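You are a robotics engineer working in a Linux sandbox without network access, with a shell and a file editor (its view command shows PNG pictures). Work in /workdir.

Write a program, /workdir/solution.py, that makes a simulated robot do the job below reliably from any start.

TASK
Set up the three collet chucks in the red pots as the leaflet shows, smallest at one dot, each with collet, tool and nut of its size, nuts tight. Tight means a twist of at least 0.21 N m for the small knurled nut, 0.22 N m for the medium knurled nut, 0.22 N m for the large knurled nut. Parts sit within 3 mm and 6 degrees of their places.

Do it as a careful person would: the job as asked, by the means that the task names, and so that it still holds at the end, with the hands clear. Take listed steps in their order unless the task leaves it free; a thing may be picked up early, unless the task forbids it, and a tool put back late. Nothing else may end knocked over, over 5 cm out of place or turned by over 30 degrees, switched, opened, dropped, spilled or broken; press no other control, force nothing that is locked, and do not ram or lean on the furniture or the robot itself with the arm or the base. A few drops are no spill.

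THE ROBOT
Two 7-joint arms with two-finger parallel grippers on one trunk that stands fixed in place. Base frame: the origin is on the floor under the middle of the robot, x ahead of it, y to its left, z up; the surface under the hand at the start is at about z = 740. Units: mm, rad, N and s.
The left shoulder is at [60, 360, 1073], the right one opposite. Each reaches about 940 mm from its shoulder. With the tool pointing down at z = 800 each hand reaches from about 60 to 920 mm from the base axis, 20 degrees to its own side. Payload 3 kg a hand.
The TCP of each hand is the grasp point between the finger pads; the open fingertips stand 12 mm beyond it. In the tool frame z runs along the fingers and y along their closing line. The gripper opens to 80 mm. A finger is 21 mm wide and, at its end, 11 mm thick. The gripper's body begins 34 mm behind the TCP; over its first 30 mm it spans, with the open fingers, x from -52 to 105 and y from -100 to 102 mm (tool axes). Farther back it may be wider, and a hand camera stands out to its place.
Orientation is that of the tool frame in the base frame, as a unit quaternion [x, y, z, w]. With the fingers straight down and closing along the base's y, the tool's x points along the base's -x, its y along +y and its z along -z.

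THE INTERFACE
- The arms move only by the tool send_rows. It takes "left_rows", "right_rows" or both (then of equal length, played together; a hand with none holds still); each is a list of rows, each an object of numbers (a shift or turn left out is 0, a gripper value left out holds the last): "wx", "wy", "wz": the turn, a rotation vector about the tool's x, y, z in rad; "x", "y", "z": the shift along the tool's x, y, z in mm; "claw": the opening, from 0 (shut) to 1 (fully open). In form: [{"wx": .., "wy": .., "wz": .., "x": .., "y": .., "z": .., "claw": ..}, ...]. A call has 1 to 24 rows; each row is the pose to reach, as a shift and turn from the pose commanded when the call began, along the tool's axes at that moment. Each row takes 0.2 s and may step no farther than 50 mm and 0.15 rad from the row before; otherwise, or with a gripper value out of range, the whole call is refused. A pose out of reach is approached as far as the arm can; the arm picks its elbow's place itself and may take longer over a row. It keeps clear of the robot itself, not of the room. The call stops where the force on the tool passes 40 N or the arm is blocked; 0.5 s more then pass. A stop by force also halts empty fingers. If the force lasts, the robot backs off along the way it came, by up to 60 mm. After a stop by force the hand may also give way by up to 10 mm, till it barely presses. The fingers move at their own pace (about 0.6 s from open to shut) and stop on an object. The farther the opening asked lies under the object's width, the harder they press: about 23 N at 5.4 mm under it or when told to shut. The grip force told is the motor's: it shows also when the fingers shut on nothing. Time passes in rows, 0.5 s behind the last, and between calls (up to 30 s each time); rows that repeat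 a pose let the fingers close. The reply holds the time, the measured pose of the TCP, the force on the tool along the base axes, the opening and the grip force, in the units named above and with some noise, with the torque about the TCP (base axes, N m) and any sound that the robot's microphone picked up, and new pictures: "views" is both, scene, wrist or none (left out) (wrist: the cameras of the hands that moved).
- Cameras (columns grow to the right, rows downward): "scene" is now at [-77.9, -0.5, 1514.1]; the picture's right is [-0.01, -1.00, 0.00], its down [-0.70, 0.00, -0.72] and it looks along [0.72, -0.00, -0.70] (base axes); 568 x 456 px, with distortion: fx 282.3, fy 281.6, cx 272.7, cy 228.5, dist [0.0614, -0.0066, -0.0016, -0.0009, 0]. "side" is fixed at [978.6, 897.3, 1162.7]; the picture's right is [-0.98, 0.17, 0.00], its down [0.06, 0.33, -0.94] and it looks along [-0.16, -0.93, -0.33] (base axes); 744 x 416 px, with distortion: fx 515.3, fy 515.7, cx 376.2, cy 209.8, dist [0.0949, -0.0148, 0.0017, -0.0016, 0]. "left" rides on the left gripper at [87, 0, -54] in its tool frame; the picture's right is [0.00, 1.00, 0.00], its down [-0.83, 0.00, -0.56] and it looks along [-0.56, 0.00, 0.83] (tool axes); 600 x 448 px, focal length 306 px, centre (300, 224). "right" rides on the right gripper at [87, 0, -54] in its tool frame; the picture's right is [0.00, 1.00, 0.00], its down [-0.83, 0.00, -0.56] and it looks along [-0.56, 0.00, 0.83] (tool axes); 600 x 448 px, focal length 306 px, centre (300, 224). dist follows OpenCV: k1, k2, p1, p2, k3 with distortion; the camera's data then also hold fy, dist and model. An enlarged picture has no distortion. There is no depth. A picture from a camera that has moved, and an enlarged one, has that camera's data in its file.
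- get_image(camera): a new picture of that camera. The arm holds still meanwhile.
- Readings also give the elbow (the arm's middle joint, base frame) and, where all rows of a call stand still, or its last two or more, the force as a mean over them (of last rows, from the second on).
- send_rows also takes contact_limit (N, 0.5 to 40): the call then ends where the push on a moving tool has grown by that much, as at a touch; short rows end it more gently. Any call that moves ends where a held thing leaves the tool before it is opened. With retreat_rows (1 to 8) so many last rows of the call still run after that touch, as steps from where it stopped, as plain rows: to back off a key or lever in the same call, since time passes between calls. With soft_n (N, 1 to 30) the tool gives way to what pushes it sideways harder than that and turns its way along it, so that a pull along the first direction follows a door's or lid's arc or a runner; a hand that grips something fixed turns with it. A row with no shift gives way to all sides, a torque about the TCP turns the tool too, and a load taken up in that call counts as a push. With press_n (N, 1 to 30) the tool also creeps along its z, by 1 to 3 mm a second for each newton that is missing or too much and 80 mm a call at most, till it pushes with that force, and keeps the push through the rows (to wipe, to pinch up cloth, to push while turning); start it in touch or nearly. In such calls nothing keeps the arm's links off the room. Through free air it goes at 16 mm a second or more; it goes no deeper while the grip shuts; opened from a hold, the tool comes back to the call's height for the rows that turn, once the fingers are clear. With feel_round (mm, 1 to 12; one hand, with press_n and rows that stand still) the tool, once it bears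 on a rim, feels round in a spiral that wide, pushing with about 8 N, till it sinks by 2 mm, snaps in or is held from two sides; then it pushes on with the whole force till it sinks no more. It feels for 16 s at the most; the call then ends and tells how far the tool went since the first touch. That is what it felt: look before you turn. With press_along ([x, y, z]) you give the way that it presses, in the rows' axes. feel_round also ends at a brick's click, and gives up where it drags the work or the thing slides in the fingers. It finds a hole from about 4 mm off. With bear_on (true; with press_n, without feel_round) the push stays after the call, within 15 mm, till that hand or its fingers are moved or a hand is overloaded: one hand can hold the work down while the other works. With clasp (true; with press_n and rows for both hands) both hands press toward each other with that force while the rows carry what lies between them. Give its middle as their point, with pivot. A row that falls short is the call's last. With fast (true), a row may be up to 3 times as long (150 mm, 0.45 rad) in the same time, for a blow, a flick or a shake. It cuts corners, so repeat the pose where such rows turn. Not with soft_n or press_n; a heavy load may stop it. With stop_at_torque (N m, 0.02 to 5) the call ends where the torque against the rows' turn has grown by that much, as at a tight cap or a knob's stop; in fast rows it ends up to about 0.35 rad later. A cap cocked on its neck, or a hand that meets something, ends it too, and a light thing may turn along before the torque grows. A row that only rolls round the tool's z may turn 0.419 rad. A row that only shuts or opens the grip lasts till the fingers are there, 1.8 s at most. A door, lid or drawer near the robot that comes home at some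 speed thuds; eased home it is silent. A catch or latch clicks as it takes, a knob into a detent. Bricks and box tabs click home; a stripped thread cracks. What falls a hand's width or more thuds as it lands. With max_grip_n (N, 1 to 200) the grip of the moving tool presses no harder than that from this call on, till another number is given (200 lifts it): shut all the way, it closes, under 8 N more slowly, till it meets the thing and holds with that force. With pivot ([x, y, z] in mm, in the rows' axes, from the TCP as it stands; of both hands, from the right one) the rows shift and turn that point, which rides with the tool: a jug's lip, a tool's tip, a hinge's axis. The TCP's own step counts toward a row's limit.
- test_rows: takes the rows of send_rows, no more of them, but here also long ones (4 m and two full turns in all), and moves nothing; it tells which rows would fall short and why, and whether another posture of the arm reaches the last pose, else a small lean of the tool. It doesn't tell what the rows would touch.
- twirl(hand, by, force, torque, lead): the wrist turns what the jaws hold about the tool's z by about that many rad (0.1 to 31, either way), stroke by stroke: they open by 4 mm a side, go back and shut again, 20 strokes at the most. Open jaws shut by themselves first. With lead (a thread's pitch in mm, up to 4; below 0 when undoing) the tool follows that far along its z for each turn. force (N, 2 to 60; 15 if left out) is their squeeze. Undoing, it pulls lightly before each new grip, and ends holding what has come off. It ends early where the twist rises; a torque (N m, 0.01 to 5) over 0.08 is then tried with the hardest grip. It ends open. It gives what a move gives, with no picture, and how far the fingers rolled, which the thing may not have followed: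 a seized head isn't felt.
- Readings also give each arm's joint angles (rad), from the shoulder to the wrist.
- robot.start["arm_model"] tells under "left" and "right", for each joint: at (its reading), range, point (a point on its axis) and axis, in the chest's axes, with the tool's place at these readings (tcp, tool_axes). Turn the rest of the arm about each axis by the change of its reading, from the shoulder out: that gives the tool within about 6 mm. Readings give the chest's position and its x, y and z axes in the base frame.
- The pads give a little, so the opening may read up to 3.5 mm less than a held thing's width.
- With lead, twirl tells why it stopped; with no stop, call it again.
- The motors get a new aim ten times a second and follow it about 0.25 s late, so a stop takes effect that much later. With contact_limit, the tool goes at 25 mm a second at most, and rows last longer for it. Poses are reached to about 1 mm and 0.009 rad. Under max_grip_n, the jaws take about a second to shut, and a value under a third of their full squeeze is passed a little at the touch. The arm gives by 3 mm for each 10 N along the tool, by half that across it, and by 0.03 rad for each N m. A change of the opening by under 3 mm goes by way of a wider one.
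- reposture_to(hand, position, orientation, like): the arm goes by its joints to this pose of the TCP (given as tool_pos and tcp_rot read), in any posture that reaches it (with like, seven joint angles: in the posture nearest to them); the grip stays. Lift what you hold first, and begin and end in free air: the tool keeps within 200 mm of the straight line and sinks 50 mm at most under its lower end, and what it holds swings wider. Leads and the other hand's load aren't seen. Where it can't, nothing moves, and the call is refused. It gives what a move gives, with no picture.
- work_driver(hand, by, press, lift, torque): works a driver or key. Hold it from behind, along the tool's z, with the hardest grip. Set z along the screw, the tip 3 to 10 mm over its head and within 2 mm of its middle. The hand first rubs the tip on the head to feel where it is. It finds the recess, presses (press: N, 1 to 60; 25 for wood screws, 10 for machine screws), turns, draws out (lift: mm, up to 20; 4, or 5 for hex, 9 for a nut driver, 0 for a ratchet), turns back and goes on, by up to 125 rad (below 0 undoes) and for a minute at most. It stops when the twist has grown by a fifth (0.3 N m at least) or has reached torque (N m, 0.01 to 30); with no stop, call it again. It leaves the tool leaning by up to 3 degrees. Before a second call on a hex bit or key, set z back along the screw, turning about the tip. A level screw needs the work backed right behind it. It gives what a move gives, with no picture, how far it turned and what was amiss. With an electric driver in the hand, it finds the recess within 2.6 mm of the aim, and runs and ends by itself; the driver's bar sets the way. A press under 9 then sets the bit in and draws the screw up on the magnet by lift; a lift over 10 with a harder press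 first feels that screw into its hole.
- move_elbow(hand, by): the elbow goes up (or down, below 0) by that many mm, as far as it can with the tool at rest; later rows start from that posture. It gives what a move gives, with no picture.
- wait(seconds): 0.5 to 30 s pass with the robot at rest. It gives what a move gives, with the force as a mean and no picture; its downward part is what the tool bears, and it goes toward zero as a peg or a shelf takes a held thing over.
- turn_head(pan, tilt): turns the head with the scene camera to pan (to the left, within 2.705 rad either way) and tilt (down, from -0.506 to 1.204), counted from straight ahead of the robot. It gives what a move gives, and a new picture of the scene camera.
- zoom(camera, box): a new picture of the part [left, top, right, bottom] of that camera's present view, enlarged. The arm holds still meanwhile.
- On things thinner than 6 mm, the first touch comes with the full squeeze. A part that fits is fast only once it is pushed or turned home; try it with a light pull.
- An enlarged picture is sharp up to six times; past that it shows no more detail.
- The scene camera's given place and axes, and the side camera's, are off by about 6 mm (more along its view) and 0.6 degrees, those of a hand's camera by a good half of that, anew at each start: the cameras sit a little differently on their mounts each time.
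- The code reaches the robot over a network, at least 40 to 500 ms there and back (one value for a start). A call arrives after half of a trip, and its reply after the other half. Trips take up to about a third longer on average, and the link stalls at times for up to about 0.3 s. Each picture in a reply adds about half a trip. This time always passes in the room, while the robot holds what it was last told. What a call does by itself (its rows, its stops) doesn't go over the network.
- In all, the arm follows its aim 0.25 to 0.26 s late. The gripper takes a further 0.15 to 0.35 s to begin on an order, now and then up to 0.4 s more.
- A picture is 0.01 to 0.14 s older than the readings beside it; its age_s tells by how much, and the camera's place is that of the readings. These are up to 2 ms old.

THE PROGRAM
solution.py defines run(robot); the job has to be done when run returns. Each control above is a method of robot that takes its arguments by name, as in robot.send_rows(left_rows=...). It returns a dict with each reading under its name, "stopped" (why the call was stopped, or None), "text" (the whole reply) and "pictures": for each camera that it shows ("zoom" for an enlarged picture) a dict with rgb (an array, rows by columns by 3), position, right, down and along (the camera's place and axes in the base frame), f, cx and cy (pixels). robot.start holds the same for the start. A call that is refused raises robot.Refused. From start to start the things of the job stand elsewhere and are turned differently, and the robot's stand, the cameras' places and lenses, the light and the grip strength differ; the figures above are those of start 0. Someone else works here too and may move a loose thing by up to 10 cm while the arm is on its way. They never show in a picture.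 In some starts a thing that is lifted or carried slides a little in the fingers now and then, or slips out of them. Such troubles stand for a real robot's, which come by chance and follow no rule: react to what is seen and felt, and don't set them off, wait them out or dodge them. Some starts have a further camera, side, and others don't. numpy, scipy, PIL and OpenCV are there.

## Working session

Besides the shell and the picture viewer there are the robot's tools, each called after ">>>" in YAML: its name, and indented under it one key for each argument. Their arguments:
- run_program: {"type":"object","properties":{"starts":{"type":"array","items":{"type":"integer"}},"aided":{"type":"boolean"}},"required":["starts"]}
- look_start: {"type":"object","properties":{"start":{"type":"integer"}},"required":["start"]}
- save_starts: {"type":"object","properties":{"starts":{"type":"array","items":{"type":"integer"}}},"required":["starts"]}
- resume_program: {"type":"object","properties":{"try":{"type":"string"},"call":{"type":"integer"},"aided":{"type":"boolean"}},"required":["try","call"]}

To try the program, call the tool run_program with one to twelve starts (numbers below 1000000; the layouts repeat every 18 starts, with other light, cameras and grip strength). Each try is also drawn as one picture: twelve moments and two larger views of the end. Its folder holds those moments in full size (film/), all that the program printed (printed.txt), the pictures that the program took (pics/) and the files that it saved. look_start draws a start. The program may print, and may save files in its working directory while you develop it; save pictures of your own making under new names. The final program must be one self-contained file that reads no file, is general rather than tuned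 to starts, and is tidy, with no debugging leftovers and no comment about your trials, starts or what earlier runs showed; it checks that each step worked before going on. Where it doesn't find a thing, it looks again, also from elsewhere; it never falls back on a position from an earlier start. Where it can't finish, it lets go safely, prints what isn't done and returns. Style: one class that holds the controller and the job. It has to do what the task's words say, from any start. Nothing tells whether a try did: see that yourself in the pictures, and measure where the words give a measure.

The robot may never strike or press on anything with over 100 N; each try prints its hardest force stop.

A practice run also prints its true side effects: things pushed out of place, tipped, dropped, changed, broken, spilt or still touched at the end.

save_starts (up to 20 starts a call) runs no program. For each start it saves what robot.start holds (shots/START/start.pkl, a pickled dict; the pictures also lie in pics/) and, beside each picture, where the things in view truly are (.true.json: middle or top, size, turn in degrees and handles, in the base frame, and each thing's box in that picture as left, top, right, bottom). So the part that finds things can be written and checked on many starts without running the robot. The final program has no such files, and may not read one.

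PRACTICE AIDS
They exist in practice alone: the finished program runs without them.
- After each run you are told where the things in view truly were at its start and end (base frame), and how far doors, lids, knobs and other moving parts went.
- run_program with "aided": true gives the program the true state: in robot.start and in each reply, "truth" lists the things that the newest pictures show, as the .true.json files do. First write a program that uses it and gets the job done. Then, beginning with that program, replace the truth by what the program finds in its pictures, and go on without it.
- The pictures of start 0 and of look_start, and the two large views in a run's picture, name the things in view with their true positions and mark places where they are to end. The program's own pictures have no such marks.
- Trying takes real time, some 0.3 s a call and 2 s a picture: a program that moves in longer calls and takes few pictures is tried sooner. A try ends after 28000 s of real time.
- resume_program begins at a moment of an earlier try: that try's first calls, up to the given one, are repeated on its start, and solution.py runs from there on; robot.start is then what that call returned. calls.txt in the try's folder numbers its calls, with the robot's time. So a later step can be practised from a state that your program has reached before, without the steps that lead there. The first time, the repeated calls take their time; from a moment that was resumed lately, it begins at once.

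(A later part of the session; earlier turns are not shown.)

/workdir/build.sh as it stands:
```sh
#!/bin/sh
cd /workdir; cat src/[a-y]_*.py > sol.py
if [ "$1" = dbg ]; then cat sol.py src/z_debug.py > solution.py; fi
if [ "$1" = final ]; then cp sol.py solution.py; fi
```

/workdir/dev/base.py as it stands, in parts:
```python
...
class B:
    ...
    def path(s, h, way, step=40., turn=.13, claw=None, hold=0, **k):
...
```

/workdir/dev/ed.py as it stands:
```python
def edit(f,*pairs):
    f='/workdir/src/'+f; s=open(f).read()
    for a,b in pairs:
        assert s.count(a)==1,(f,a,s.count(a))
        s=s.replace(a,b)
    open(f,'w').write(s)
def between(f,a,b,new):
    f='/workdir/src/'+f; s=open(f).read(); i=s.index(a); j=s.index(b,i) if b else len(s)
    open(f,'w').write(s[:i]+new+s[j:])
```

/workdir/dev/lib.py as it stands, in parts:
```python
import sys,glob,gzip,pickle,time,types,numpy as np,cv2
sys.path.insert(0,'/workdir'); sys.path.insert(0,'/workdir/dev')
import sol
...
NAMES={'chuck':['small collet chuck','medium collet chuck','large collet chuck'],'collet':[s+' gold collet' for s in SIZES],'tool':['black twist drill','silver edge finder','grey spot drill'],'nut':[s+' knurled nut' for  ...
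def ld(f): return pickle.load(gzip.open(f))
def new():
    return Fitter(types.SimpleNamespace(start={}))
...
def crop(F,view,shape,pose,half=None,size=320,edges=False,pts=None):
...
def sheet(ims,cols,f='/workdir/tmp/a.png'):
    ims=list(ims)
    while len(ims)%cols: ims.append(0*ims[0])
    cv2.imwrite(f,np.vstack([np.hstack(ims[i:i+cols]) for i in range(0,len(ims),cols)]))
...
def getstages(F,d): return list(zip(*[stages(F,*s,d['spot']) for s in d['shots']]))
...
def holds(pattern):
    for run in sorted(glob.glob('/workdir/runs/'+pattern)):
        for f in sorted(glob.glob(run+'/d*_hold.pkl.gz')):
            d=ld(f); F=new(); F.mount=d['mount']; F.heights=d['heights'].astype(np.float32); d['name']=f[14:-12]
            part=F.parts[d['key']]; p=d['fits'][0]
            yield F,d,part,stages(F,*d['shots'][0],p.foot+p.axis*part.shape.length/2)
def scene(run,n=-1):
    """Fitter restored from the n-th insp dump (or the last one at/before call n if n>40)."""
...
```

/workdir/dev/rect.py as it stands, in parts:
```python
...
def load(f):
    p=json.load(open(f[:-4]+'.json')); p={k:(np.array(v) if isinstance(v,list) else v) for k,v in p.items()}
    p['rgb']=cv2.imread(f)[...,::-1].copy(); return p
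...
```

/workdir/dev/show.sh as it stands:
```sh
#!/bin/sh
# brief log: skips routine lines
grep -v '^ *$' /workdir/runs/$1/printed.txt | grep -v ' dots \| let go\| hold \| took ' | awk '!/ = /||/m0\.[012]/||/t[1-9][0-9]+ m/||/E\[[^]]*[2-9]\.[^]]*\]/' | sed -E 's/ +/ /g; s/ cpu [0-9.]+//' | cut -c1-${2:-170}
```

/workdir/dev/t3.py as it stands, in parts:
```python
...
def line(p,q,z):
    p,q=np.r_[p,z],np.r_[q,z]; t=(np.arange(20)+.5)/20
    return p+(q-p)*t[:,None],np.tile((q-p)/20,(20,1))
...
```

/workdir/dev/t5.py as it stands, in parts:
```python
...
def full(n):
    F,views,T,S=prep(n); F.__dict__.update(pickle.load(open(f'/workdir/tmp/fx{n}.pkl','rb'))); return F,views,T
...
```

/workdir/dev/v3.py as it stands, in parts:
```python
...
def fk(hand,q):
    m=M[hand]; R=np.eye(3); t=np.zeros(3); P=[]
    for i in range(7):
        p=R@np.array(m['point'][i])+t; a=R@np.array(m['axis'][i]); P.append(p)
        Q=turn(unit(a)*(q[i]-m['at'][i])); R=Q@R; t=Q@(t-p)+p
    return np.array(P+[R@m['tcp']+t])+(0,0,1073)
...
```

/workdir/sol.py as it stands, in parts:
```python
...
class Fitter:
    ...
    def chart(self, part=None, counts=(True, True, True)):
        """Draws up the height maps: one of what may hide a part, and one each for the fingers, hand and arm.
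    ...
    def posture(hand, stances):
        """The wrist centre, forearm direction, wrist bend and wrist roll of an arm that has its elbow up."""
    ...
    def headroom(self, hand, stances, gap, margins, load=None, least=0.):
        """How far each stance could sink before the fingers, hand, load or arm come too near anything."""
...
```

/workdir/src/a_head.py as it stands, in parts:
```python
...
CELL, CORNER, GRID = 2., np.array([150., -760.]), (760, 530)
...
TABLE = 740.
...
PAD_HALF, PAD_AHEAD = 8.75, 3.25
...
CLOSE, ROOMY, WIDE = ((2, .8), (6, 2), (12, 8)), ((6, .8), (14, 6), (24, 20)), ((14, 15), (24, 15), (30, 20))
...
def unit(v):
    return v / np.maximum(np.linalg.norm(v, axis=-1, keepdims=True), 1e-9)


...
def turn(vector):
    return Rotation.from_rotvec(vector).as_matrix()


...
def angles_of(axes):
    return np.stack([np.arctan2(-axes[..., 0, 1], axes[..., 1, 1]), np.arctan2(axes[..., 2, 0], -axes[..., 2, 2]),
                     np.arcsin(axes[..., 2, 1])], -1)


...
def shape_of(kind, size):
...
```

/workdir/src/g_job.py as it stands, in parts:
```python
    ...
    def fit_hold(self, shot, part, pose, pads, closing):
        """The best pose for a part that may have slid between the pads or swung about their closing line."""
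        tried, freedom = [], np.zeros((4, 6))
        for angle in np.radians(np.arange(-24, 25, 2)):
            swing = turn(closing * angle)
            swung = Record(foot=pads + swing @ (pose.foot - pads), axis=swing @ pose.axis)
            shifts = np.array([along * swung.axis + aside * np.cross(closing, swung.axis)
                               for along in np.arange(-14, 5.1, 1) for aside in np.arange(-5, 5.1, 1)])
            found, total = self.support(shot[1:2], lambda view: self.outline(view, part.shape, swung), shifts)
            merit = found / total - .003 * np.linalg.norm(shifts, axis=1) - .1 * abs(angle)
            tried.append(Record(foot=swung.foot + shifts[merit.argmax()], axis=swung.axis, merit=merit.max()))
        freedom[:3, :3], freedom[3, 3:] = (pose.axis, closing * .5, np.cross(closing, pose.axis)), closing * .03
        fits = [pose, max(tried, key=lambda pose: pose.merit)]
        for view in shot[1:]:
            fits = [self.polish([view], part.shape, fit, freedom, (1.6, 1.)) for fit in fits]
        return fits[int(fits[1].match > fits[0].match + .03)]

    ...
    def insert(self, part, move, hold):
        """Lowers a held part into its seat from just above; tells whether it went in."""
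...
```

View /workdir/tmp/a.png

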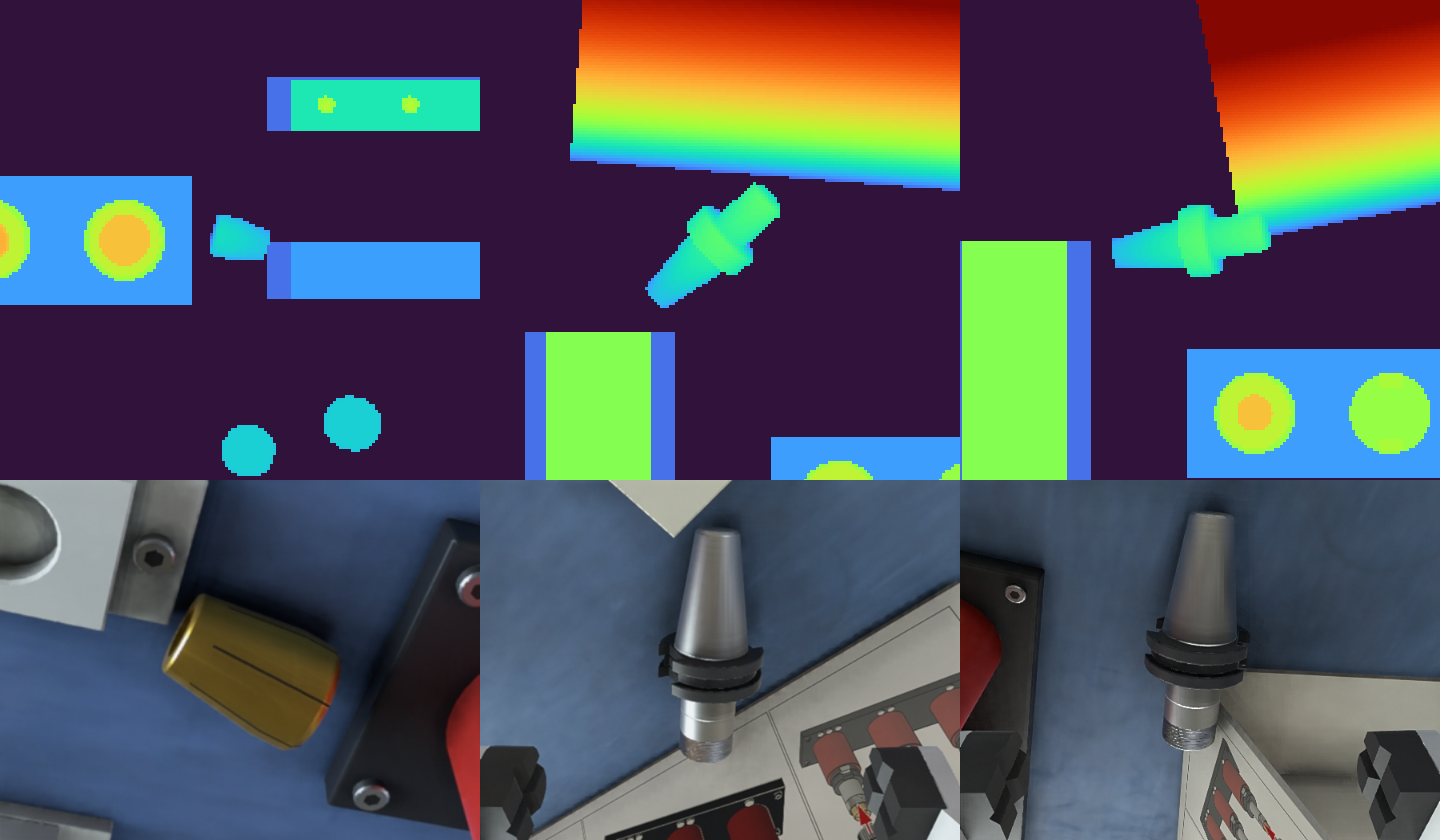

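```bash
cd /workdir; cat >> dev/lib.py <<'E'
def scatter(x,y,c=None,name='',w=380,h=300):
    im=np.full((h,w,3),255,np.uint8); x0,x1,y0,y1=x.min(),x.max(),y.min(),y.max()
    for i in range(len(x)): cv2.circle(im,(int(30+(x[i]-x0)/(x1-x0)*(w-40)),int(h-20-(y[i]-y0)/(y1-y0)*(h-40))),1,(255,0,0) if c is None or c[i]>0 else (0,0,255),-1)
    cv2.putText(im,f'{name} x {x0:.2f}..{x1:.2f} y {y0:.2f}..{y1:.2f}',(4,12),0,.4,(0,0,0)); 
    if y0<0<y1: yy=int(h-20+y0/(y1-y0)*(h-40)); cv2.line(im,(0,yy),(w,yy),(0,160,0))
    return im
E
cat > dev/v4.py <<'E'
from lib import *
rows,out=pickle.load(open('/workdir/tmp/arm.pkl','rb'))
sheet([scatter(out[:,i],out[:,1].clip(-80,80),out[:,0],n) for n,i in (('span',2),('bearing',7),('roll',8),('lean',10))],4)
for i in np.argsort(out[:,1])[[0,5,10,20,40,-1,-10,-30,-60]]: print(out[i,1].round(),out[i,2].round(),rows[i])
E
cd dev; python3 v4.py | sed 's/array//g'
```

```text
-149.0 719.0 ('left', ([ 697.1, -134.8,  865.8,   -1.7,    0. ,    0. ]), ([ 0.52,  1.36,  0.55,  0.46, -0.55,  1.39, -0.94]))
-63.0 516.0 ('left', ([ 588.7 ,  223.6 , 1049.4 ,    1.1 ,    0.39,    0.  ]), ([-1.73, -1.  ,  1.43,  1.93,  1.2 ,  1.82,  0.58]))
-60.0 357.0 ('right', ([ 404.7 , -356.8 , 1064.5 ,    0.3 ,    0.16,    0.  ]), ([-1.17, -1.06,  0.98,  2.53,  0.69,  1.54, -0.96]))
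-56.0 647.0 ('left', ([ 483.3 , -230.4 ,  764.3 ,    0.52,    0.01,    0.  ]), ([-1.54, -1.32,  2.14,  1.31,  1.14,  1.12,  0.99]))
-54.0 325.0 ('left', ([ 350.9,  520.4, 1080.3,   -0.6,   -0. ,    0. ]), ([-1.5 , -1.05,  0.81,  2.63,  0.69,  1.43, -1.73]))
74.0 494.0 ('right', ([393.2 ,  59.5 , 765.2 ,   0.78,   0.18,   0.  ]), ([ 2.86, -1.41, -1.86,  2.  , -1.4 ,  1.36,  0.87]))
67.0 667.0 ('left', ([702.7 ,  42.8 , 774.7 ,  -3.44,  -0.16,   0.  ]), ([-0.19,  1.44,  1.18,  1.16, -1.19,  1.41, -2.56]))
63.0 324.0 ('right', ([ 350. , -518.3, 1080.4,    0.6,    0. ,    0. ]), ([-2.54,  1.16,  2.28,  2.62, -0.78,  1.52, -0.38]))
58.0 593.0 ('left', ([ 461.4 , -191.9 ,  859.  ,   -1.57,   -0.01,    0.  ]), ([ 0.07,  1.16,  1.18,  1.59, -1.14,  1.2 , -0.07]))
```

View /workdir/tmp/a.png

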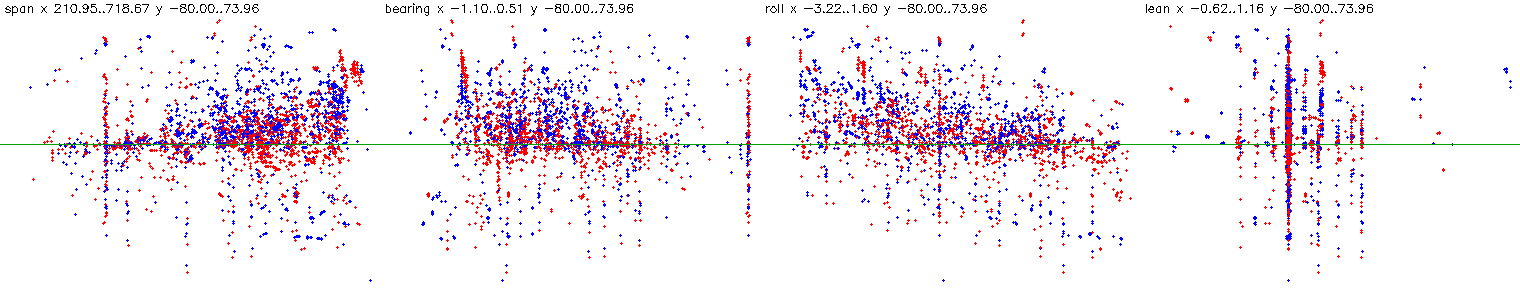

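```bash
cd /workdir; cat > dev/v5.py <<'E'
from lib import *
exec(open('v3.py').read().split('rows=[]')[0])
F,d=scene('019_start0',320)
top=np.argwhere(F.ground>=264)[:,::-1]*CELL+CORNER; print('leaflet top',top.min(0),top.max(0), np.argwhere(F.leaflet)[:,::-1].min(0)*CELL+CORNER,np.argwhere(F.leaflet)[:,::-1].max(0)*CELL+CORNER)
L=np.c_[np.argwhere(F.leaflet)[:,::-1]*CELL+CORNER,TABLE+F.ground[F.leaflet]]
for st,q in (([598.9,243.1,799.8,3.14,.19,0],[0.515,1.321,0.75,0.878,-0.99,1.093,-1.934]),([592.1,241.1,836.2,3.14,.18,0],[0.496,1.234,0.747,0.96,-0.946,1.121,-1.925]),([589.9,241.9,773.2,3.14,.17,0],None)):
    st=np.array(st); a=F.posture('right',st[None]); print('model wrist',a.wrist,a.forearm,a.span,'headroom',F.headroom('right',st[None],37.,CLOSE))
    for al in (0,60,120,180,240,300):
        p=a.wrist[0]-a.forearm[0]*al; print('   ',al,p,np.linalg.norm(L-p,axis=1).min().round(),end='')
        if q:
            P=fk('right',q); ax=unit(P[4]-P[3]); m=M['right']; 
            # forearm axis = joint5 axis
            R=np.eye(3)
            for i in range(4): R=turn(unit(R@np.array(m['axis'][i]))*(q[i]-m['at'][i]))@R
            p=P[4]-R@m['axis'][4]*al; print(' real',p,np.linalg.norm(L-p,axis=1).min().round(),end='')
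        print()
    if q: print('elbow',P[3],np.linalg.norm(L-P[3],axis=1).min())
E
cd dev; python3 v5.py | sed 's/array//g'; grep -n "^27[0-9] \|^26[0-9] " ../runs/019_start0/log.txt | cut -c1-220; python3 -c "
import json;print([t for t in json.load(open('/workdir/shots/0/pics/000_scene.true.json')) if 'leaf' in t['name']])" 2>&1 | cut -c1-400
```

```text
leaflet top [ 248. -366.] [366.  60.] [ 248. -366.] [486.  74.]
model wrist [[510.81 170.67 993.67]] [[ 0.56  0.66 -0.51]] [700.81] headroom [45.52]
    0 [510.81 170.67 993.67] 196.0 real [528.84 160.11 996.85] 206.0
    60 [ 477.33  131.23 1024.06] 163.0 real [ 504.77  110.32 1020.11] 178.0
    120 [ 443.84   91.79 1054.44] 134.0 real [ 480.69   60.53 1043.37] 159.0
    180 [ 410.35   52.35 1084.82] 118.0 real [ 456.61   10.74 1066.63] 142.0
    240 [ 376.86   12.91 1115.2 ] 121.0 real [ 432.53  -39.05 1089.89] 130.0
    300 [ 343.37  -26.53 1145.58] 141.0 real [ 408.46  -88.84 1113.15] 129.0
elbow [ 311.78 -152.92 1092.67] 87.67509600648097
model wrist [[ 505.63  168.89 1030.89]] [[ 0.56  0.66 -0.5 ]] [692.89] headroom [81.98]
    0 [ 505.63  168.89 1030.89] 206.0 real [ 522.72  160.59 1030.36] 215.0
    60 [ 472.07  129.03 1060.63] 173.0 real [ 499.57  110.09 1053.03] 187.0
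    120 [ 438.5    89.18 1090.37] 147.0 real [ 476.43   59.59 1075.7 ] 168.0
    180 [ 404.93   49.32 1120.11] 141.0 real [ 453.28    9.09 1098.36] 156.0
    240 [ 371.36    9.46 1149.85] 151.0 real [ 430.13  -41.41 1121.03] 151.0
    300 [ 337.79  -30.4  1179.59] 175.0 real [ 406.99  -91.91 1143.7 ] 155.0
elbow [ 313.23 -159.27 1120.34] 115.3427988981927
model wrist [[505.77 169.42 968.81]] [[ 0.54  0.64 -0.54]] [699.89] headroom [19.05]
    0 [505.77 169.42 968.81] 183.0
    60 [ 473.28  130.82 1001.28] 151.0
    120 [ 440.8    92.22 1033.76] 123.0
    180 [ 408.32   53.62 1066.24] 104.0
    240 [ 375.83   15.02 1098.72] 105.0
    300 [ 343.35  -23.58 1131.19] 127.0
135:263 498 send_rows left 12  [498.4  246.   967.7   -0.45  -0.11] [-0.7, 0.2, 0.1] 80.2 0.1 [0.374, -0.169, -0.126, 2.592, 0.002, 0.609, -0.206] 
136:264 501 send_rows left 11  [ 350.8  520.1 1080.9   -0.6    0. ] [0.4, -0.6, 0.5] 80.2 0.1 [-0.019, -0.77, -0.429, 2.677, -0.316, 1.203, -0.822] 
137:266 506 send_rows right 19  [ 750.3  -106.2   981.9     1.04    0.  ] [-0.7, 0.4, -0.9] 79.7 0.0 [-0.059, 0.77, 0.604, 1.288, -0.436, 1.216, -0.483] 
138:270 514 send_rows right 18  [672.    61.8  883.3    2.06   0.08] [-0.5, 0.4, -0.5] 79.7 0.1 [0.171, 0.965, 0.682, 1.265, -0.698, 1.157, -1.124] 
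139:271 518 send_rows right 18  [590.   242.8  813.     3.14   0.17] [-0.1, 0.0, 0.3] 79.7 0.0 [0.522, 1.255, 0.696, 0.941, -0.909, 1.086, -1.937] 
140:274 521 send_rows right 1  [589.8  241.8  813.     3.14   0.17] [-0.1, 0.7, 0.0] 37.3 0.1 [0.518, 1.251, 0.696, 0.949, -0.911, 1.082, -1.936] 
141:275 523 send_rows right 8 6 [589.4  243.6  777.2    3.15   0.18] [0.1, 0.5, -0.2] 37.3 0.1 [0.541, 1.319, 0.672, 0.902, -0.916, 1.038, -1.943] 
142:276 524 send_rows right 1 4 [592.1  241.1  776.2    3.14   0.18] [-0.1, 0.3, 0.2] 37.3 0.1 [0.546, 1.325, 0.667, 0.888, -0.916, 1.047, -1.939] 
143:277 526 send_rows right 4  [589.9  241.6  831.7    3.14   0.18] [-0.6, 0.5, -0.6] 37.3 0.0 [0.496, 1.234, 0.747, 0.96, -0.946, 1.121, -1.925] 
144:279 530 send_rows right 16  [586.4  223.8  843.8    2.19   0.08] [0.2, 0.9, -0.2] 79.6 0.0 [0.538, 1.211, 0.668, 0.883, -0.747, 1.253, -1.093] 
Traceback (most recent call last):
  File "<string>", line 2, in <module>
    import json;print([t for t in json.load(open('/workdir/shots/0/pics/000_scene.true.json')) if 'leaf' in t['name']])
                                                                                                            ~^^^^^^^^
TypeError: string indices must be integers, not 'str'
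```

```bash
cd /workdir; grep -v '^ *$' runs/019_start9/printed.txt | sed -E 's/ +/ /g; s/ cpu [0-9.]+//' | sed -n '3,200p' | awk -F'[[ ]' '$2<480' | cut -c1-175
```

```text
[97 185s] insp chuck [706. 440. 798.] 0:0.22/15 1:0.36/101 2:0.16/-28
[107 201s] insp chuck [468. 440. 798.] 0:0.20/1 1:0.20/-2 2:0.42/149
[116 215s] insp chuck [586. 490. 798.] 0:0.11/-53 1:0.11/-59 2:0.13/-49
[126 236s] insp chuck [578. 466. 798.] 0:0.37/104 1:0.20/2 2:0.16/-26
[126 236s] = medium chuck [706. 444. 791.] t0 m0.36 E[-0. 0.2 0.2] tt0 sl 116/116
[126 236s] = large chuck [470. 449. 791.] t0 m0.42 E[ 0.7 -0.4 0.2] tt0 sl 178/178
[126 236s] = small chuck [580. 476. 791.] t0 m0.37 E[-0.3 -0.3 0.2] tt0 sl 37/37
[127 236s] PLAN small chuck left 85.0 [580.27 475.74 828.2 0.13 0.17] [570.71 189.43 842.2 -0.52 0.17] 38.0 38.0 cost 0.8
[134 249s] took 21.8 21.2 N
[138 255s] hold [570. 189. 871.] t0 m0.00 E[-0.2 -0.7 0. ] tt0 | seen [570. 190. 872.] t0 m0.42 E[-0.3 -0.4 0.5] tt0
[143 261s] let go [571.5 189.4 842.4 -0.52 0.17]
[155 280s] = small chuck [571. 190. 805.] t0 m0.38 E[-0.5 0.2 0.2] tt0 sl 1/0
[156 280s] PLAN medium chuck left 85.0 [705.96 444.22 828.25 -2.68 0. ] [570.2 99.76 842.25 -1.57 0. ] 41.0 41.0 cost 0.5
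[163 292s] took 24.6 20.6 N
[165 295s] send_rows stopped in row 8 (left hand): the held thing left the tool; the commanded pose is now the measured o [662.6, 329.7, 946.8] [-0.3, -1.4, 1.0] 0.0 
[175 311s] insp chuck [706. 444. 798.] 1:0.06/-87
[175 311s] spots chuck | true [[571.0, 190.0, 805.0], [724.0, 391.0, 761.0], [469.0, 449.0, 791.0]]
[219 398s] spots chuck (729,394)0 (722,386)-513 (560,56)-516 (576,144)-577 (476,348)-375 (560,348)-338 (644,348)-320 (570,100)0 (570,190)0 (570,10)0 | true [[571.0, 190.0, 805
[230 428s] insp chuck [729. 394. 798.] 1:0.31/62 2:0.21/3
[230 428s] = medium chuck [724. 391. 761.] t76 m0.31 E[ 0.2 -0.3 -0.2] tt76
[231 428s] PLAN large chuck left 85.0 [470.4 449.03 828.14 -2.66 -0.26] [570.86 10.27 842.14 -2.62 -0.26] 48.0 48.0 cost 1.1
[238 446s] took 31.8 20.9 N
[242 452s] hold [568. 9. 873.] t0 m0.00 E[-0.1 -0.3 0.6] tt0 | seen [568. 9. 872.] t0 m0.36 E[-0. 0.2 0.2] tt0
[247 459s] let go [571.2 10.1 841.8 -2.62 -0.27]
[259 477s] = large chuck [570. 10. 805.] t0 m0.38 E[ 0.4 -0.4 0.4] tt0 sl -1/0
[260 477s] PLAN medium chuck left 85.0 [742.94 363.66 772.09 -0.97 0.02] [714. -15.6 774.5 -1.57 -0.01] 41.0 41.0 cost 9.5
[267 498s] took 24.9 21.1 N
[271 504s] hold [714. 17. 791.] t75 m0.00 E[-0.1 0.8 5.3] tt68 | seen [714. 16. 786.] t68 m0.37 E[-0.3 -0.2 -0.2] tt68
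[272 507s] let go [713.1 -17.3 779.4 -1.57 0.1 ]
[284 524s] = medium chuck [714. 16. 762.] t76 m0.38 E[-0.3 0.5 0.6] tt76
[287 545s] PLAN medium chuck right 85.0 [713.59 -17.93 772.83 1.57 -0.53] [567.91 99.76 848.3 3.14 0.79] 41.0 41.0 cost 7.0
[295 558s] took 24.9 21.9 N
[300 569s] hold [570. 99. 880.] t0 m0.00 E[-20.9 -0. -3.6] tt31 | seen [571. 99. 882.] t1 m0.19 E[-20.3 0.3 -1.8] tt31
[305 576s] let go [568.1 100.3 852.9 3.14 0.79]
[317 594s] insp chuck [570. 100. 819.] 1:0.11/-54
[317 594s] spots chuck | true [[571.0, 190.0, 805.0], [670.0, 52.0, 761.0], [570.0, 10.0, 805.0]]
[362 682s] spots chuck (674,54)0 (674,56)-637 (570,56)-436 (576,144)-570 (560,348)-326 (644,348)-314 (476,348)-341 (570,100)0 (570,190)0 (570,10)0 | true [[571.0, 190.0, 805.0
[372 707s] = medium chuck [670. 52. 762.] t74 m0.37 E[0.2 0.1 1.2] tt76
[375 730s] PLAN medium chuck left 85.0 [701.81 42.18 774.46 -3.45 -0.17] [573.15 99.76 847.37 -0. 1.13] 41.0 41.0 cost 8.2
[384 750s] took 24.9 21.2 N
[390 766s] hold [571. 100. 880.] t1 m0.00 E[2.9 0.2 2.6] tt2 | seen [571. 100. 880.] t1 m0.30 E[2.9 0.2 2.8] tt2
[395 774s] let go [574. 100. 849.8 0. 1.14]
[407 794s] = medium chuck [570. 100. 805.] t0 m0.39 E[ 0.1 -0.1 0.1] tt0 sl 178/0
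[407 794s] spots collet (496,-114)604 (602,-266)374 (514,-182)221 | true [[514.0, -182.0, 754.0], [601.0, -265.0, 756.0], [495.0, -114.0, 757.0]]
[417 811s] insp collet [ 496. -114. 754.] 0:0.13/-8 1:0.14/-8 2:0.43/52
[427 830s] insp collet [ 602. -266. 754.] 0:0.19/-1 1:0.41/39 2:0.19/-2
[437 846s] insp collet [ 514. -182. 754.] 0:0.35/23 1:0.13/-9 2:0.11/-14
[437 846s] = large collet [ 495. -114. 757.] t0 m0.43 E[ 0.1 -0.4 0. ] tt0
[437 846s] = medium collet [ 601. -265. 756.] t0 m0.41 E[ 0.2 0.1 -0.2] tt0
[437 846s] = small collet [ 514. -182. 754.] t0 m0.35 E[-0.1 -0.2 -0.2] tt0
[438 846s] PLAN small collet left 26.0 [ 513.87 -182.16 769.25 -1.05 0. ] [570.51 190.21 869.2 -1.05 0. ] 33.0 33.0 cost 0.7
[445 857s] took 16.0 20.7 N
[449 863s] hold [569. 190. 889.] t0 m0.00 E[-0.4 0.3 0.1] tt0 | seen [569. 190. 889.] t0 m0.53 E[-0.1 -0.1 0. ] tt0
[452 867s] let go [570.8 190. 868.3 -1.05 0.01]
[462 876s] = small collet [571. 190. 852.] t0 m0.39 E[-0.2 0.3 0.4] tt0
[464 882s] PLAN medium collet right 30.0 [ 601.17 -264.9 773.25 1.05 0. ] [570.03 99.72 869.08 1.31 0. ] 37.0 37.0 cost 1.7
[471 894s] took 20.0 20.8 N
[475 900s] hold [569. 100. 891.] t0 m0.00 E[-0.5 0.4 0.2] tt1 | seen [570. 101. 891.] t1 m0.48 E[-0.1 0.9 -0.4] tt1
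[478 904s] let go [570.3 100.1 867.9 1.31 0. ]
TIME
```

```bash
cd /workdir; cat > tmp/p.py <<'E'
import sys; sys.path.insert(0,'/workdir/dev')
from ed import *
edit('g_job.py',("np.radians(np.arange(-24, 25, 2))","np.radians(np.arange(-60, 61, 2))"),("- .1 * abs(angle)","- .06 * abs(angle)"))
E
python3 tmp/p.py; ./build.sh; cat > dev/v6.py <<'E'
from lib import *
res={}
for F,d,part,shot in holds('019_*'):
    pose=d['fits'][0]; place,axes=d['tool']; h=((place+axes[:,2]*PAD_AHEAD)-pose.foot)@pose.axis
    g=min(part.grips,key=lambda g:abs(g[0]-h))[0]; t0=time.time()
    s=F.fit_hold(shot,part,pose,pose.foot+pose.axis*g,axes[:,1]); t=d['truth'][NAMES[part.kind][part.size]]
    e=np.linalg.norm(s.foot+s.axis*part.shape.length/2-t['centre']); tilt=np.degrees(np.arccos(s.axis[2].clip(-1,1)))
    res.setdefault(part.kind,[]).append(s.match)
    if e>1.8 or abs(tilt-t['tilt'])>2.5 or s.match<.28 or np.linalg.norm(s.foot-pose.foot)>2.2 or np.linalg.norm(s.axis-pose.axis)>.035: print(d['name'],part.name,f'm {s.match:.2f} err {e:.1f} tilt {tilt:.0f}/{t["tilt"]} moved {np.linalg.norm(s.foot-pose.foot):.1f} {np.linalg.norm(s.axis-pose.axis):.3f} {time.time()-t0:.1f}s')
for k,v in res.items(): print(k,len(v),np.sort(v)[:8],np.median(v))
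E
export OMP_NUM_THREADS=1 OPENBLAS_NUM_THREADS=1; cd dev; timeout 550 python3 v6.py
```

```text
019_start10/d0190 large chuck m 0.33 err 1.9 tilt 1/0 moved 1.1 0.004 0.4s
019_start17/d0174 large chuck m 0.38 err 0.5 tilt 2/3 moved 4.2 0.046 0.3s
019_start2/d0382 medium collet m 0.41 err 1.5 tilt 6/3 moved 1.9 0.105 0.3s
019_start2/d0438 small tool m 0.59 err 3.1 tilt 8/0 moved 6.4 0.130 0.3s
019_start2/d0466 medium tool m 0.40 err 8.2 tilt 0/1 moved 1.2 0.002 0.3s
019_start3/d0185 large chuck m 0.38 err 2.3 tilt 0/0 moved 2.1 0.005 0.4s
019_start5/d0131 small chuck m 0.42 err 0.9 tilt 6/6 moved 11.4 0.116 0.3s
019_start6/d0272 medium chuck m 0.22 err 42.4 tilt 134/63 moved 86.8 0.990 0.3s
019_start6/d0302 medium chuck m 0.36 err 1.0 tilt 12/12 moved 19.0 0.202 0.4s
019_start9/d0271 medium chuck m 0.36 err 43.8 tilt 136/68 moved 90.7 1.013 0.3s
019_start9/d0300 medium chuck m 0.42 err 0.7 tilt 31/31 moved 47.6 0.531 0.4s
019_start9/d0390 medium chuck m 0.40 err 2.4 tilt 1/2 moved 1.9 0.008 0.4s
019_start9/d0597 medium tool m 0.46 err 1.4 tilt 1/1 moved 2.7 0.023 0.3s
019_start9/d0667 small tool m 0.63 err 3.0 tilt 13/5 moved 8.9 0.226 0.3s
019_start9/d0674 small tool m 0.58 err 2.6 tilt 1/8 moved 0.8 0.015 0.3s
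019_start9/d0684 small tool m 0.59 err 2.7 tilt 1/8 moved 0.4 0.010 0.3s
chuck 37 [0.22 0.32 0.32 0.33 0.33 0.34 0.36 0.36] 0.39892936040764637
collet 25 [0.4  0.4  0.41 0.48 0.48 0.48 0.5  0.5 ] 0.5153799427752546
tool 21 [0.38 0.4  0.46 0.5  0.53 0.53 0.58 0.59] 0.6010726358178538
nut 16 [0.35 0.37 0.38 0.39 0.39 0.4  0.42 0.42] 0.41967934802765117
```

```bash
cd /workdir; dev/show.sh 019_start6 175 | awk -F'[[ ]' '$2>230' | head -60
```

```text
the left hand did not get through: stopped in row 8 (left hand): the held thing left the tool; the commanded pose is now the measured one; trying again
[231 489s] PLAN large chuck left 85.0 [459.19 50.23 828.2 -3.46 -0.17] [570.34 -89.91 842.2 -2.09 -0.17] 48.0 48.0 cost 0.9
[261 545s] PLAN medium chuck left 85.0 [709.79 186.94 774.49 0.02 0.08] [ 438.42 -196.94 774.49 -0.52 0.08] 41.0 41.0 cost 9.1
[285 594s] = medium chuck [ 412. -178. 762.] t74 m0.38 E[-0.3 -0.3 0.2] tt74
[289 611s] PLAN medium chuck right 85.0 [ 442.26 -194.63 773.76 -0.49 0.69] [571.02 -2. 848.66 2.09 -0.61] 41.0 41.0 cost 6.5
[318 665s] PLAN medium chuck right 85.0 [570.06 -1.78 849.89 -0.16 0. ] [570.08 -0.39 842.25 -0.79 0. ] 41.0 41.0 cost 0.3
[340 702s] spots collet (460,-254)547 (608,-316)265 (514,-272)155 | true [[513.0, -270.0, 754.0], [607.0, -314.0, 756.0], [460.0, -252.0, 757.0]]
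[350 722s] insp collet [ 460. -254. 754.] 0:0.12/-9 1:0.20/-0 2:0.46/58
[360 739s] insp collet [ 608. -316. 754.] 0:0.15/-5 1:0.37/32 2:0.15/-9
[370 756s] insp collet [ 514. -272. 754.] 0:0.50/44 1:0.21/1 2:0.07/-21
[372 763s] PLAN small collet left 26.0 [ 512.78 -269.97 769.24 -1.05 -0.09] [570.67 89.79 869.06 -3.14 -0.09] 33.0 33.0 cost 1.6
the left hand did not get through: it fell behind; trying again
[388 800s] PLAN medium collet right 30.0 [ 607.02 -314.11 773.25 3.14 0. ] [569.85 -0.03 869.43 3.14 0. ] 37.0 37.0 cost 2.0
the right hand did not get through: it fell behind; trying again
[402 831s] PLAN large collet left 32.5 [ 460.37 -251.86 775.75 -0.52 0. ] [569.88 -90.4 869.61 -0.52 0. ] 42.0 42.0 cost 0.9
[429 874s] PLAN small collet left 26.0 [ 513.07 -270.33 769.25 -3.14 0. ] [570.38 89.79 868.95 -3.14 0. ] 33.0 33.0 cost 1.2
the small collet is no longer where it was; trying again
[442 897s] insp collet [ 513. -270. 754.] 0:0.08/-12
[442 897s] spots collet | true [[461.0, -192.0, 754.0], [607.0, -314.0, 756.0], [570.0, -90.0, 849.0]]
[488 997s] spots collet (636,205)0 (461,-193)0 (449,211)0 (462,-192)215 (570,90)0 (570,-0)0 (570,-90)0 | true [[461.0, -192.0, 754.0], [607.0, -314.0, 756.0], [570.0, -90.0, 8
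[497 1019s] insp collet [636. 205. 759.] 0:0.64/5 1:0.63/6
[507 1039s] insp collet [ 461. -193. 754.] 0:0.51/48 1:0.14/-8
[507 1039s] = medium collet [661. 225. 755.] t82 m0.63 E[ 53.9 538.5 -1.3] tt0
no way was found to grip the medium collet; trying again
[518 1076s] = medium collet [666. 232. 816.] t92 m0.25 E[ 58.7 546.4 60.4] tt0
[519 1076s] PLAN small collet left 26.0 [ 461.61 -192.01 769.25 -1.57 0. ] [570.38 89.79 868.96 -1.57 0. ] 33.0 33.0 cost 0.5
[528 1096s] send_rows stopped in row 1 (left hand): the held thing left the tool; the commanded pose is now the measured o [461.2, -191.9, 799.0] [-0.3, -0.3, 0.0] 0.1 
the left hand did not get through: stopped in row 1 (left hand): the held thing left the tool; the commanded pose is now the measured one; trying again
[539 1112s] PLAN medium collet left 30.0 [681.04 234.51 823.22 -3.01 -0.39] [571.38 2.62 869.11 1.05 1.22] 29.0 29.0 cost 7.7
the medium collet is no longer where it was; trying again
[553 1150s] insp collet [666. 232. 816.] 1:0.15/-6
[553 1150s] spots collet | true [[461.0, -193.0, 754.0], [607.0, -314.0, 756.0], [570.0, -90.0, 849.0]]
[597 1238s] spots collet (639,207)0 (448,209)0 (606,-314)267 (570,-0)0 (570,90)0 (570,-90)0 | true [[461.0, -193.0, 754.0], [607.0, -314.0, 756.0], [570.0, -90.0, 849.0]]
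[606 1259s] insp collet [639. 207. 759.] 0:0.60/10 1:0.31/4
[616 1278s] insp collet [448. 209. 759.] 0:0.38/7 1:0.44/10
[616 1278s] = small collet [650. 222. 750.] t85 m0.60 E[189.2 415.2 -4.4] tt0
[616 1278s] = medium collet [465. 221. 755.] t88 m0.44 E[-141.6 534.8 -1. ] tt0
no way was found to grip the small collet; trying again
[629 1320s] = small collet [651. 221. 817.] t67 m0.34 E[190.2 413.7 62.8] tt0
no way was found to grip the medium collet; trying again
[640 1356s] = medium collet [444. 231. 809.] t86 m0.33 E[-162.6 545.1 52.7] tt0
no way was found to grip the small collet; trying again
[651 1386s] = small collet [675. 228. 798.] t94 m0.27 E[213.9 421.4 44.2] tt0
[652 1386s] PLAN medium collet left 30.0 [444.41 213.88 815.42 -1.57 1.16] [570.92 0.26 871.07 -2.88 -0.35] 29.0 37.0 cost 6.1
the medium collet is no longer where it was; trying again
END 658 1400.2 +++--+------
```

```bash
cd /workdir; cat > dev/v7.py <<'E'
from lib import *
for f in sorted(glob.glob('/workdir/runs/01[789]_*/d*_hold.pkl.gz')):
    d=ld(f); part=new().parts[d['key']] if 0 else None
    L=shape_of(*d['key']).length; pose=d['fits'][0]; place,axes=d['tool']; t=d['truth'][NAMES[d['key'][0]][d['key'][1]]]
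    e=(np.array(t['centre'])-(pose.foot+pose.axis*L/2))@axes; tilt=np.degrees(np.arccos(pose.axis[2].clip(-1,1)))
    if np.linalg.norm(e)>1.7 or abs(tilt-t['tilt'])>1.6: print(f[14:-12],d['key'],'true-dead (hand xyz)',e.round(1),f'tilt {tilt:.0f}->{t["tilt"]}','hand lean',angles_of(axes)[1].round(2))
E
export OMP_NUM_THREADS=1 OPENBLAS_NUM_THREADS=1; cd dev; timeout 550 python3 v7.py; cd ..; grep -v '^ *$' runs/019_start9/printed.txt | sed -E 's/ +/ /g; s/ cpu [0-9.]+//' | awk -F'[[ ]' '$2>640' | cut -c1-175 | head -30;  grep -v '^ *$' runs/019_start2/printed.txt | sed -E 's/ +/ /g; s/ cpu [0-9.]+//' | awk -F'[[ ]' '$2>420 && $2<490' | cut -c1-175
```

```text
019_start10/d0158 ('chuck', 1) true-dead (hand xyz) [ 1.1 -0.   1.3] tilt 0->0 hand lean 0.0
019_start17/d0174 ('chuck', 2) true-dead (hand xyz) [2.1 0.6 0.9] tilt 1->3 hand lean 0.69
019_start2/d0382 ('collet', 1) true-dead (hand xyz) [0.8 0.2 2.5] tilt 0->3 hand lean -0.61
019_start2/d0438 ('tool', 0) true-dead (hand xyz) [ 0.2 -0.2  3.2] tilt 0->0 hand lean 0.0
019_start2/d0466 ('tool', 1) true-dead (hand xyz) [-0.6 -0.4  7.9] tilt 0->1 hand lean -0.0
019_start5/d0131 ('chuck', 0) true-dead (hand xyz) [ 3.3 -0.1  3.7] tilt 0->6 hand lean 0.87
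019_start6/d0272 ('chuck', 1) true-dead (hand xyz) [-2.1 -0.   6.6] tilt 74->63 hand lean 0.08
019_start6/d0302 ('chuck', 1) true-dead (hand xyz) [-6.6 -0.1  4.1] tilt 0->12 hand lean -0.62
019_start9/d0271 ('chuck', 1) true-dead (hand xyz) [-0.8  0.1  5.3] tilt 75->68 hand lean -0.0
019_start9/d0300 ('chuck', 1) true-dead (hand xyz) [17.3  0.1 12.3] tilt 0->31 hand lean 0.79
019_start9/d0390 ('chuck', 1) true-dead (hand xyz) [-1.2 -0.2  3.7] tilt 1->2 hand lean 1.14
019_start9/d0667 ('tool', 0) true-dead (hand xyz) [-2.7  0.5 -0.5] tilt 1->5 hand lean -0.08
019_start9/d0674 ('tool', 0) true-dead (hand xyz) [-1.   0.2 -1.8] tilt 1->8 hand lean 0.13
019_start9/d0684 ('tool', 0) true-dead (hand xyz) [-1.2 -0.1 -2.3] tilt 1->8 hand lean 0.14
the left hand did not get through: stopped in row 8 (left hand): the held thing left the tool; the commanded pose is now the measured one; trying again
[641 1159s] PLAN small tool right 48.0 [569.19 191.88 883.25 -0.52 0. ] [570.74 190.27 889.25 -0.52 0. ] 24.0 24.0 cost 0.0
the small tool is no longer where it was; trying again
[655 1183s] = small tool [573. 189. 872.] t5 m0.46 E[ 2.9 -1.8 0.6] tt0
[656 1183s] PLAN small tool right 48.0 [571.68 189.96 889.74 2.62 0. ] [570.74 190.27 889.25 2.62 0. ] 24.0 24.0 cost 0.0
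[663 1193s] took 7.2 21.4 N
[667 1196s] hold [571. 190. 919.] t1 m0.00 E[ 2.6 -0.9 -0.7] tt5 | seen [569. 191. 917.] t13 m0.63 E[ 1.3 -0.3 -2.6] tt5
[670 1204s] send_rows stopped in row 3 (right hand): it sank and bears again, or is held from two sides; the commanded pos [566.2, 193.4, 909.7] [0.9, 0.7, -0.1] 7.2 
[674 1207s] hold [569. 192. 913.] t1 m0.00 E[ 1.2 -0.4 -1.7] tt8 | seen [569. 192. 913.] t1 m0.57 E[ 1.1 -0.3 -2.3] tt8
[680 1216s] send_rows stopped in row 3 (right hand): it sank and bears again, or is held from two sides; the commanded pos [566.5, 193.0, 907.8] [-0.9, 0.3, 1.3] 7.2 
[684 1220s] hold [569. 191. 914.] t1 m0.00 E[ 1.3 -0.8 -2.1] tt8 | seen [569. 192. 913.] t1 m0.60 E[ 1. -0.4 -2.5] tt8
[690 1233s] send_rows stopped in row 3 (right hand): it sank and bears again, or is held from two sides; the commanded pos [567.5, 190.6, 889.9] [1.1, -0.8, 0.6] 7.2 
[690 1233s] let go [567.5 190.6 889.9 2.62 0.11]
[702 1252s] = small tool [568. 191. 865.] t0 m0.41 E[-1.6 1.3 -6. ] tt0
[703 1252s] PLAN small tool right 48.0 [568.39 191.26 883.25 -0.52 0. ] [570.74 190.27 889.25 -0.52 0. ] 24.0 24.0 cost 0.0
the small tool is no longer where it was; trying again
[717 1274s] = small tool [572. 189. 871.] t5 m0.44 E[ 1.7 -1.4 0. ] tt0
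[717 1274s] spots nut (392,56)648 (404,-310)493 (408,-200)353 | true [[404.0, -310.0, 751.0], [393.0, 58.0, 751.0], [408.0, -207.0, 751.0]]
[727 1291s] insp nut [392. 56. 751.] 0:0.14/-15 1:0.42/71 2:0.16/-13
[737 1308s] insp nut [ 404. -310. 751.] 0:0.40/53 1:0.19/-4 2:0.08/-41
[747 1324s] insp nut [ 408. -200. 751.] 0:0.12/-19 1:0.10/-28 2:0.42/84
[747 1324s] = medium nut [393. 59. 751.] t0 m0.42 E[0.2 0.5 0.2] tt0
[747 1324s] = small nut [ 404. -310. 751.] t0 m0.40 E[0.3 0.3 0.2] tt0
[747 1324s] = large nut [ 408. -207. 751.] t0 m0.42 E[-0.1 0.3 0.2] tt0
[749 1330s] PLAN small nut left 21.7 [ 404.33 -309.75 764.95 -0.52 0. ] [570.51 190.21 878.45 -0.52 0. ] 44.0 44.0 cost 0.9
[757 1345s] took 27.1 21.1 N
[761 1352s] hold [571. 189. 935.] t0 m0.00 E[0.1 0.4 0.4] tt0 | seen [572. 189. 935.] t1 m0.37 E[0.8 0. 0.4] tt0
[766 1359s] let go [571.3 189.7 879.4 -0.52 -0. ]
[778 1376s] = small nut [570. 190. 865.] t0 m0.46 E[ 0.4 -0.2 0.3] tt0
[782 1387s] PLAN medium nut right 21.7 [393.56 58.92 764.9 0.79 0.17] [570.43 100.12 878.4 0.79 0.17] 50.0 50.0 cost 1.4
[426 732s] insp tool [ 710. -275. 778.] 0:0.28/3 1:0.42/22 2:0.23/2
[426 732s] = small tool [ 710. -386. 778.] t0 m0.48 E[ 0.2 -0. 0. ] tt0
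[426 732s] = large tool [ 710. -330. 781.] t0 m0.56 E[ 0.2 -0. 0. ] tt0
[426 732s] = medium tool [ 710. -274. 780.] t0 m0.42 E[0.1 0.1 0. ] tt0
[427 732s] PLAN small tool right 48.0 [ 710.17 -386.01 796.25 2.09 0. ] [620.72 40.33 889.25 2.09 0. ] 24.0 24.0 cost 0.2
[434 743s] took 7.2 36.6 N
[438 749s] hold [622. 41. 919.] t0 m0.00 E[-0.2 0.1 3.2] tt0 | seen [622. 41. 916.] t3 m0.57 E[-0.1 -0.3 -0.4] tt0
[441 754s] let go [619.9 42.2 892.7 2.09 0.05]
[453 771s] = small tool [621. 40. 871.] t1 m0.38 E[-0.1 0.4 0.4] tt0
[454 771s] PLAN medium tool right 52.0 [ 710.1 -273.87 800.25 -0.52 0. ] [619.81 -50.28 889.25 -0.52 0. ] 26.0 26.0 cost 0.1
[462 784s] took 8.7 37.0 N
[466 789s] hold [619. -49. 921.] t0 m0.00 E[-0.3 0.6 7.9] tt1 | seen [620. -50. 921.] t0 m0.40 E[0.7 0.1 8.2] tt1
[471 795s] let go [619.7 -49.5 898.1 -0.53 -0.01]
[483 812s] = medium tool [619. -49. 869.] t0 m0.50 E[0.2 0.8 0.2] tt0
[484 812s] PLAN large tool right 54.0 [ 710.16 -330.04 802.25 2.09 0. ] [ 619.45 -139.67 889.25 2.09 0. ] 28.0 28.0 cost 0.1
```

```bash
cd /workdir; cat > dev/v8.py <<'E'
from lib import *
ims=[]
for run,n in (('019_start9',655),('019_start9',702),('019_start2',453),('019_start2',483),('019_start2',520)):
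    F,d=scene(run,n); p=F.parts[d['keys'][0]]; F.chart(p); st=getstages(F,d)
    for v in st[2]: ims.append(crop(F,v,p.shape,d['fits'][0],size=300))
sheet(ims[::2]+ims[1::2],5)
E
export OMP_NUM_THREADS=1 OPENBLAS_NUM_THREADS=1; cd dev; timeout 550 python3 v8.py
```

```text
(no output)
```

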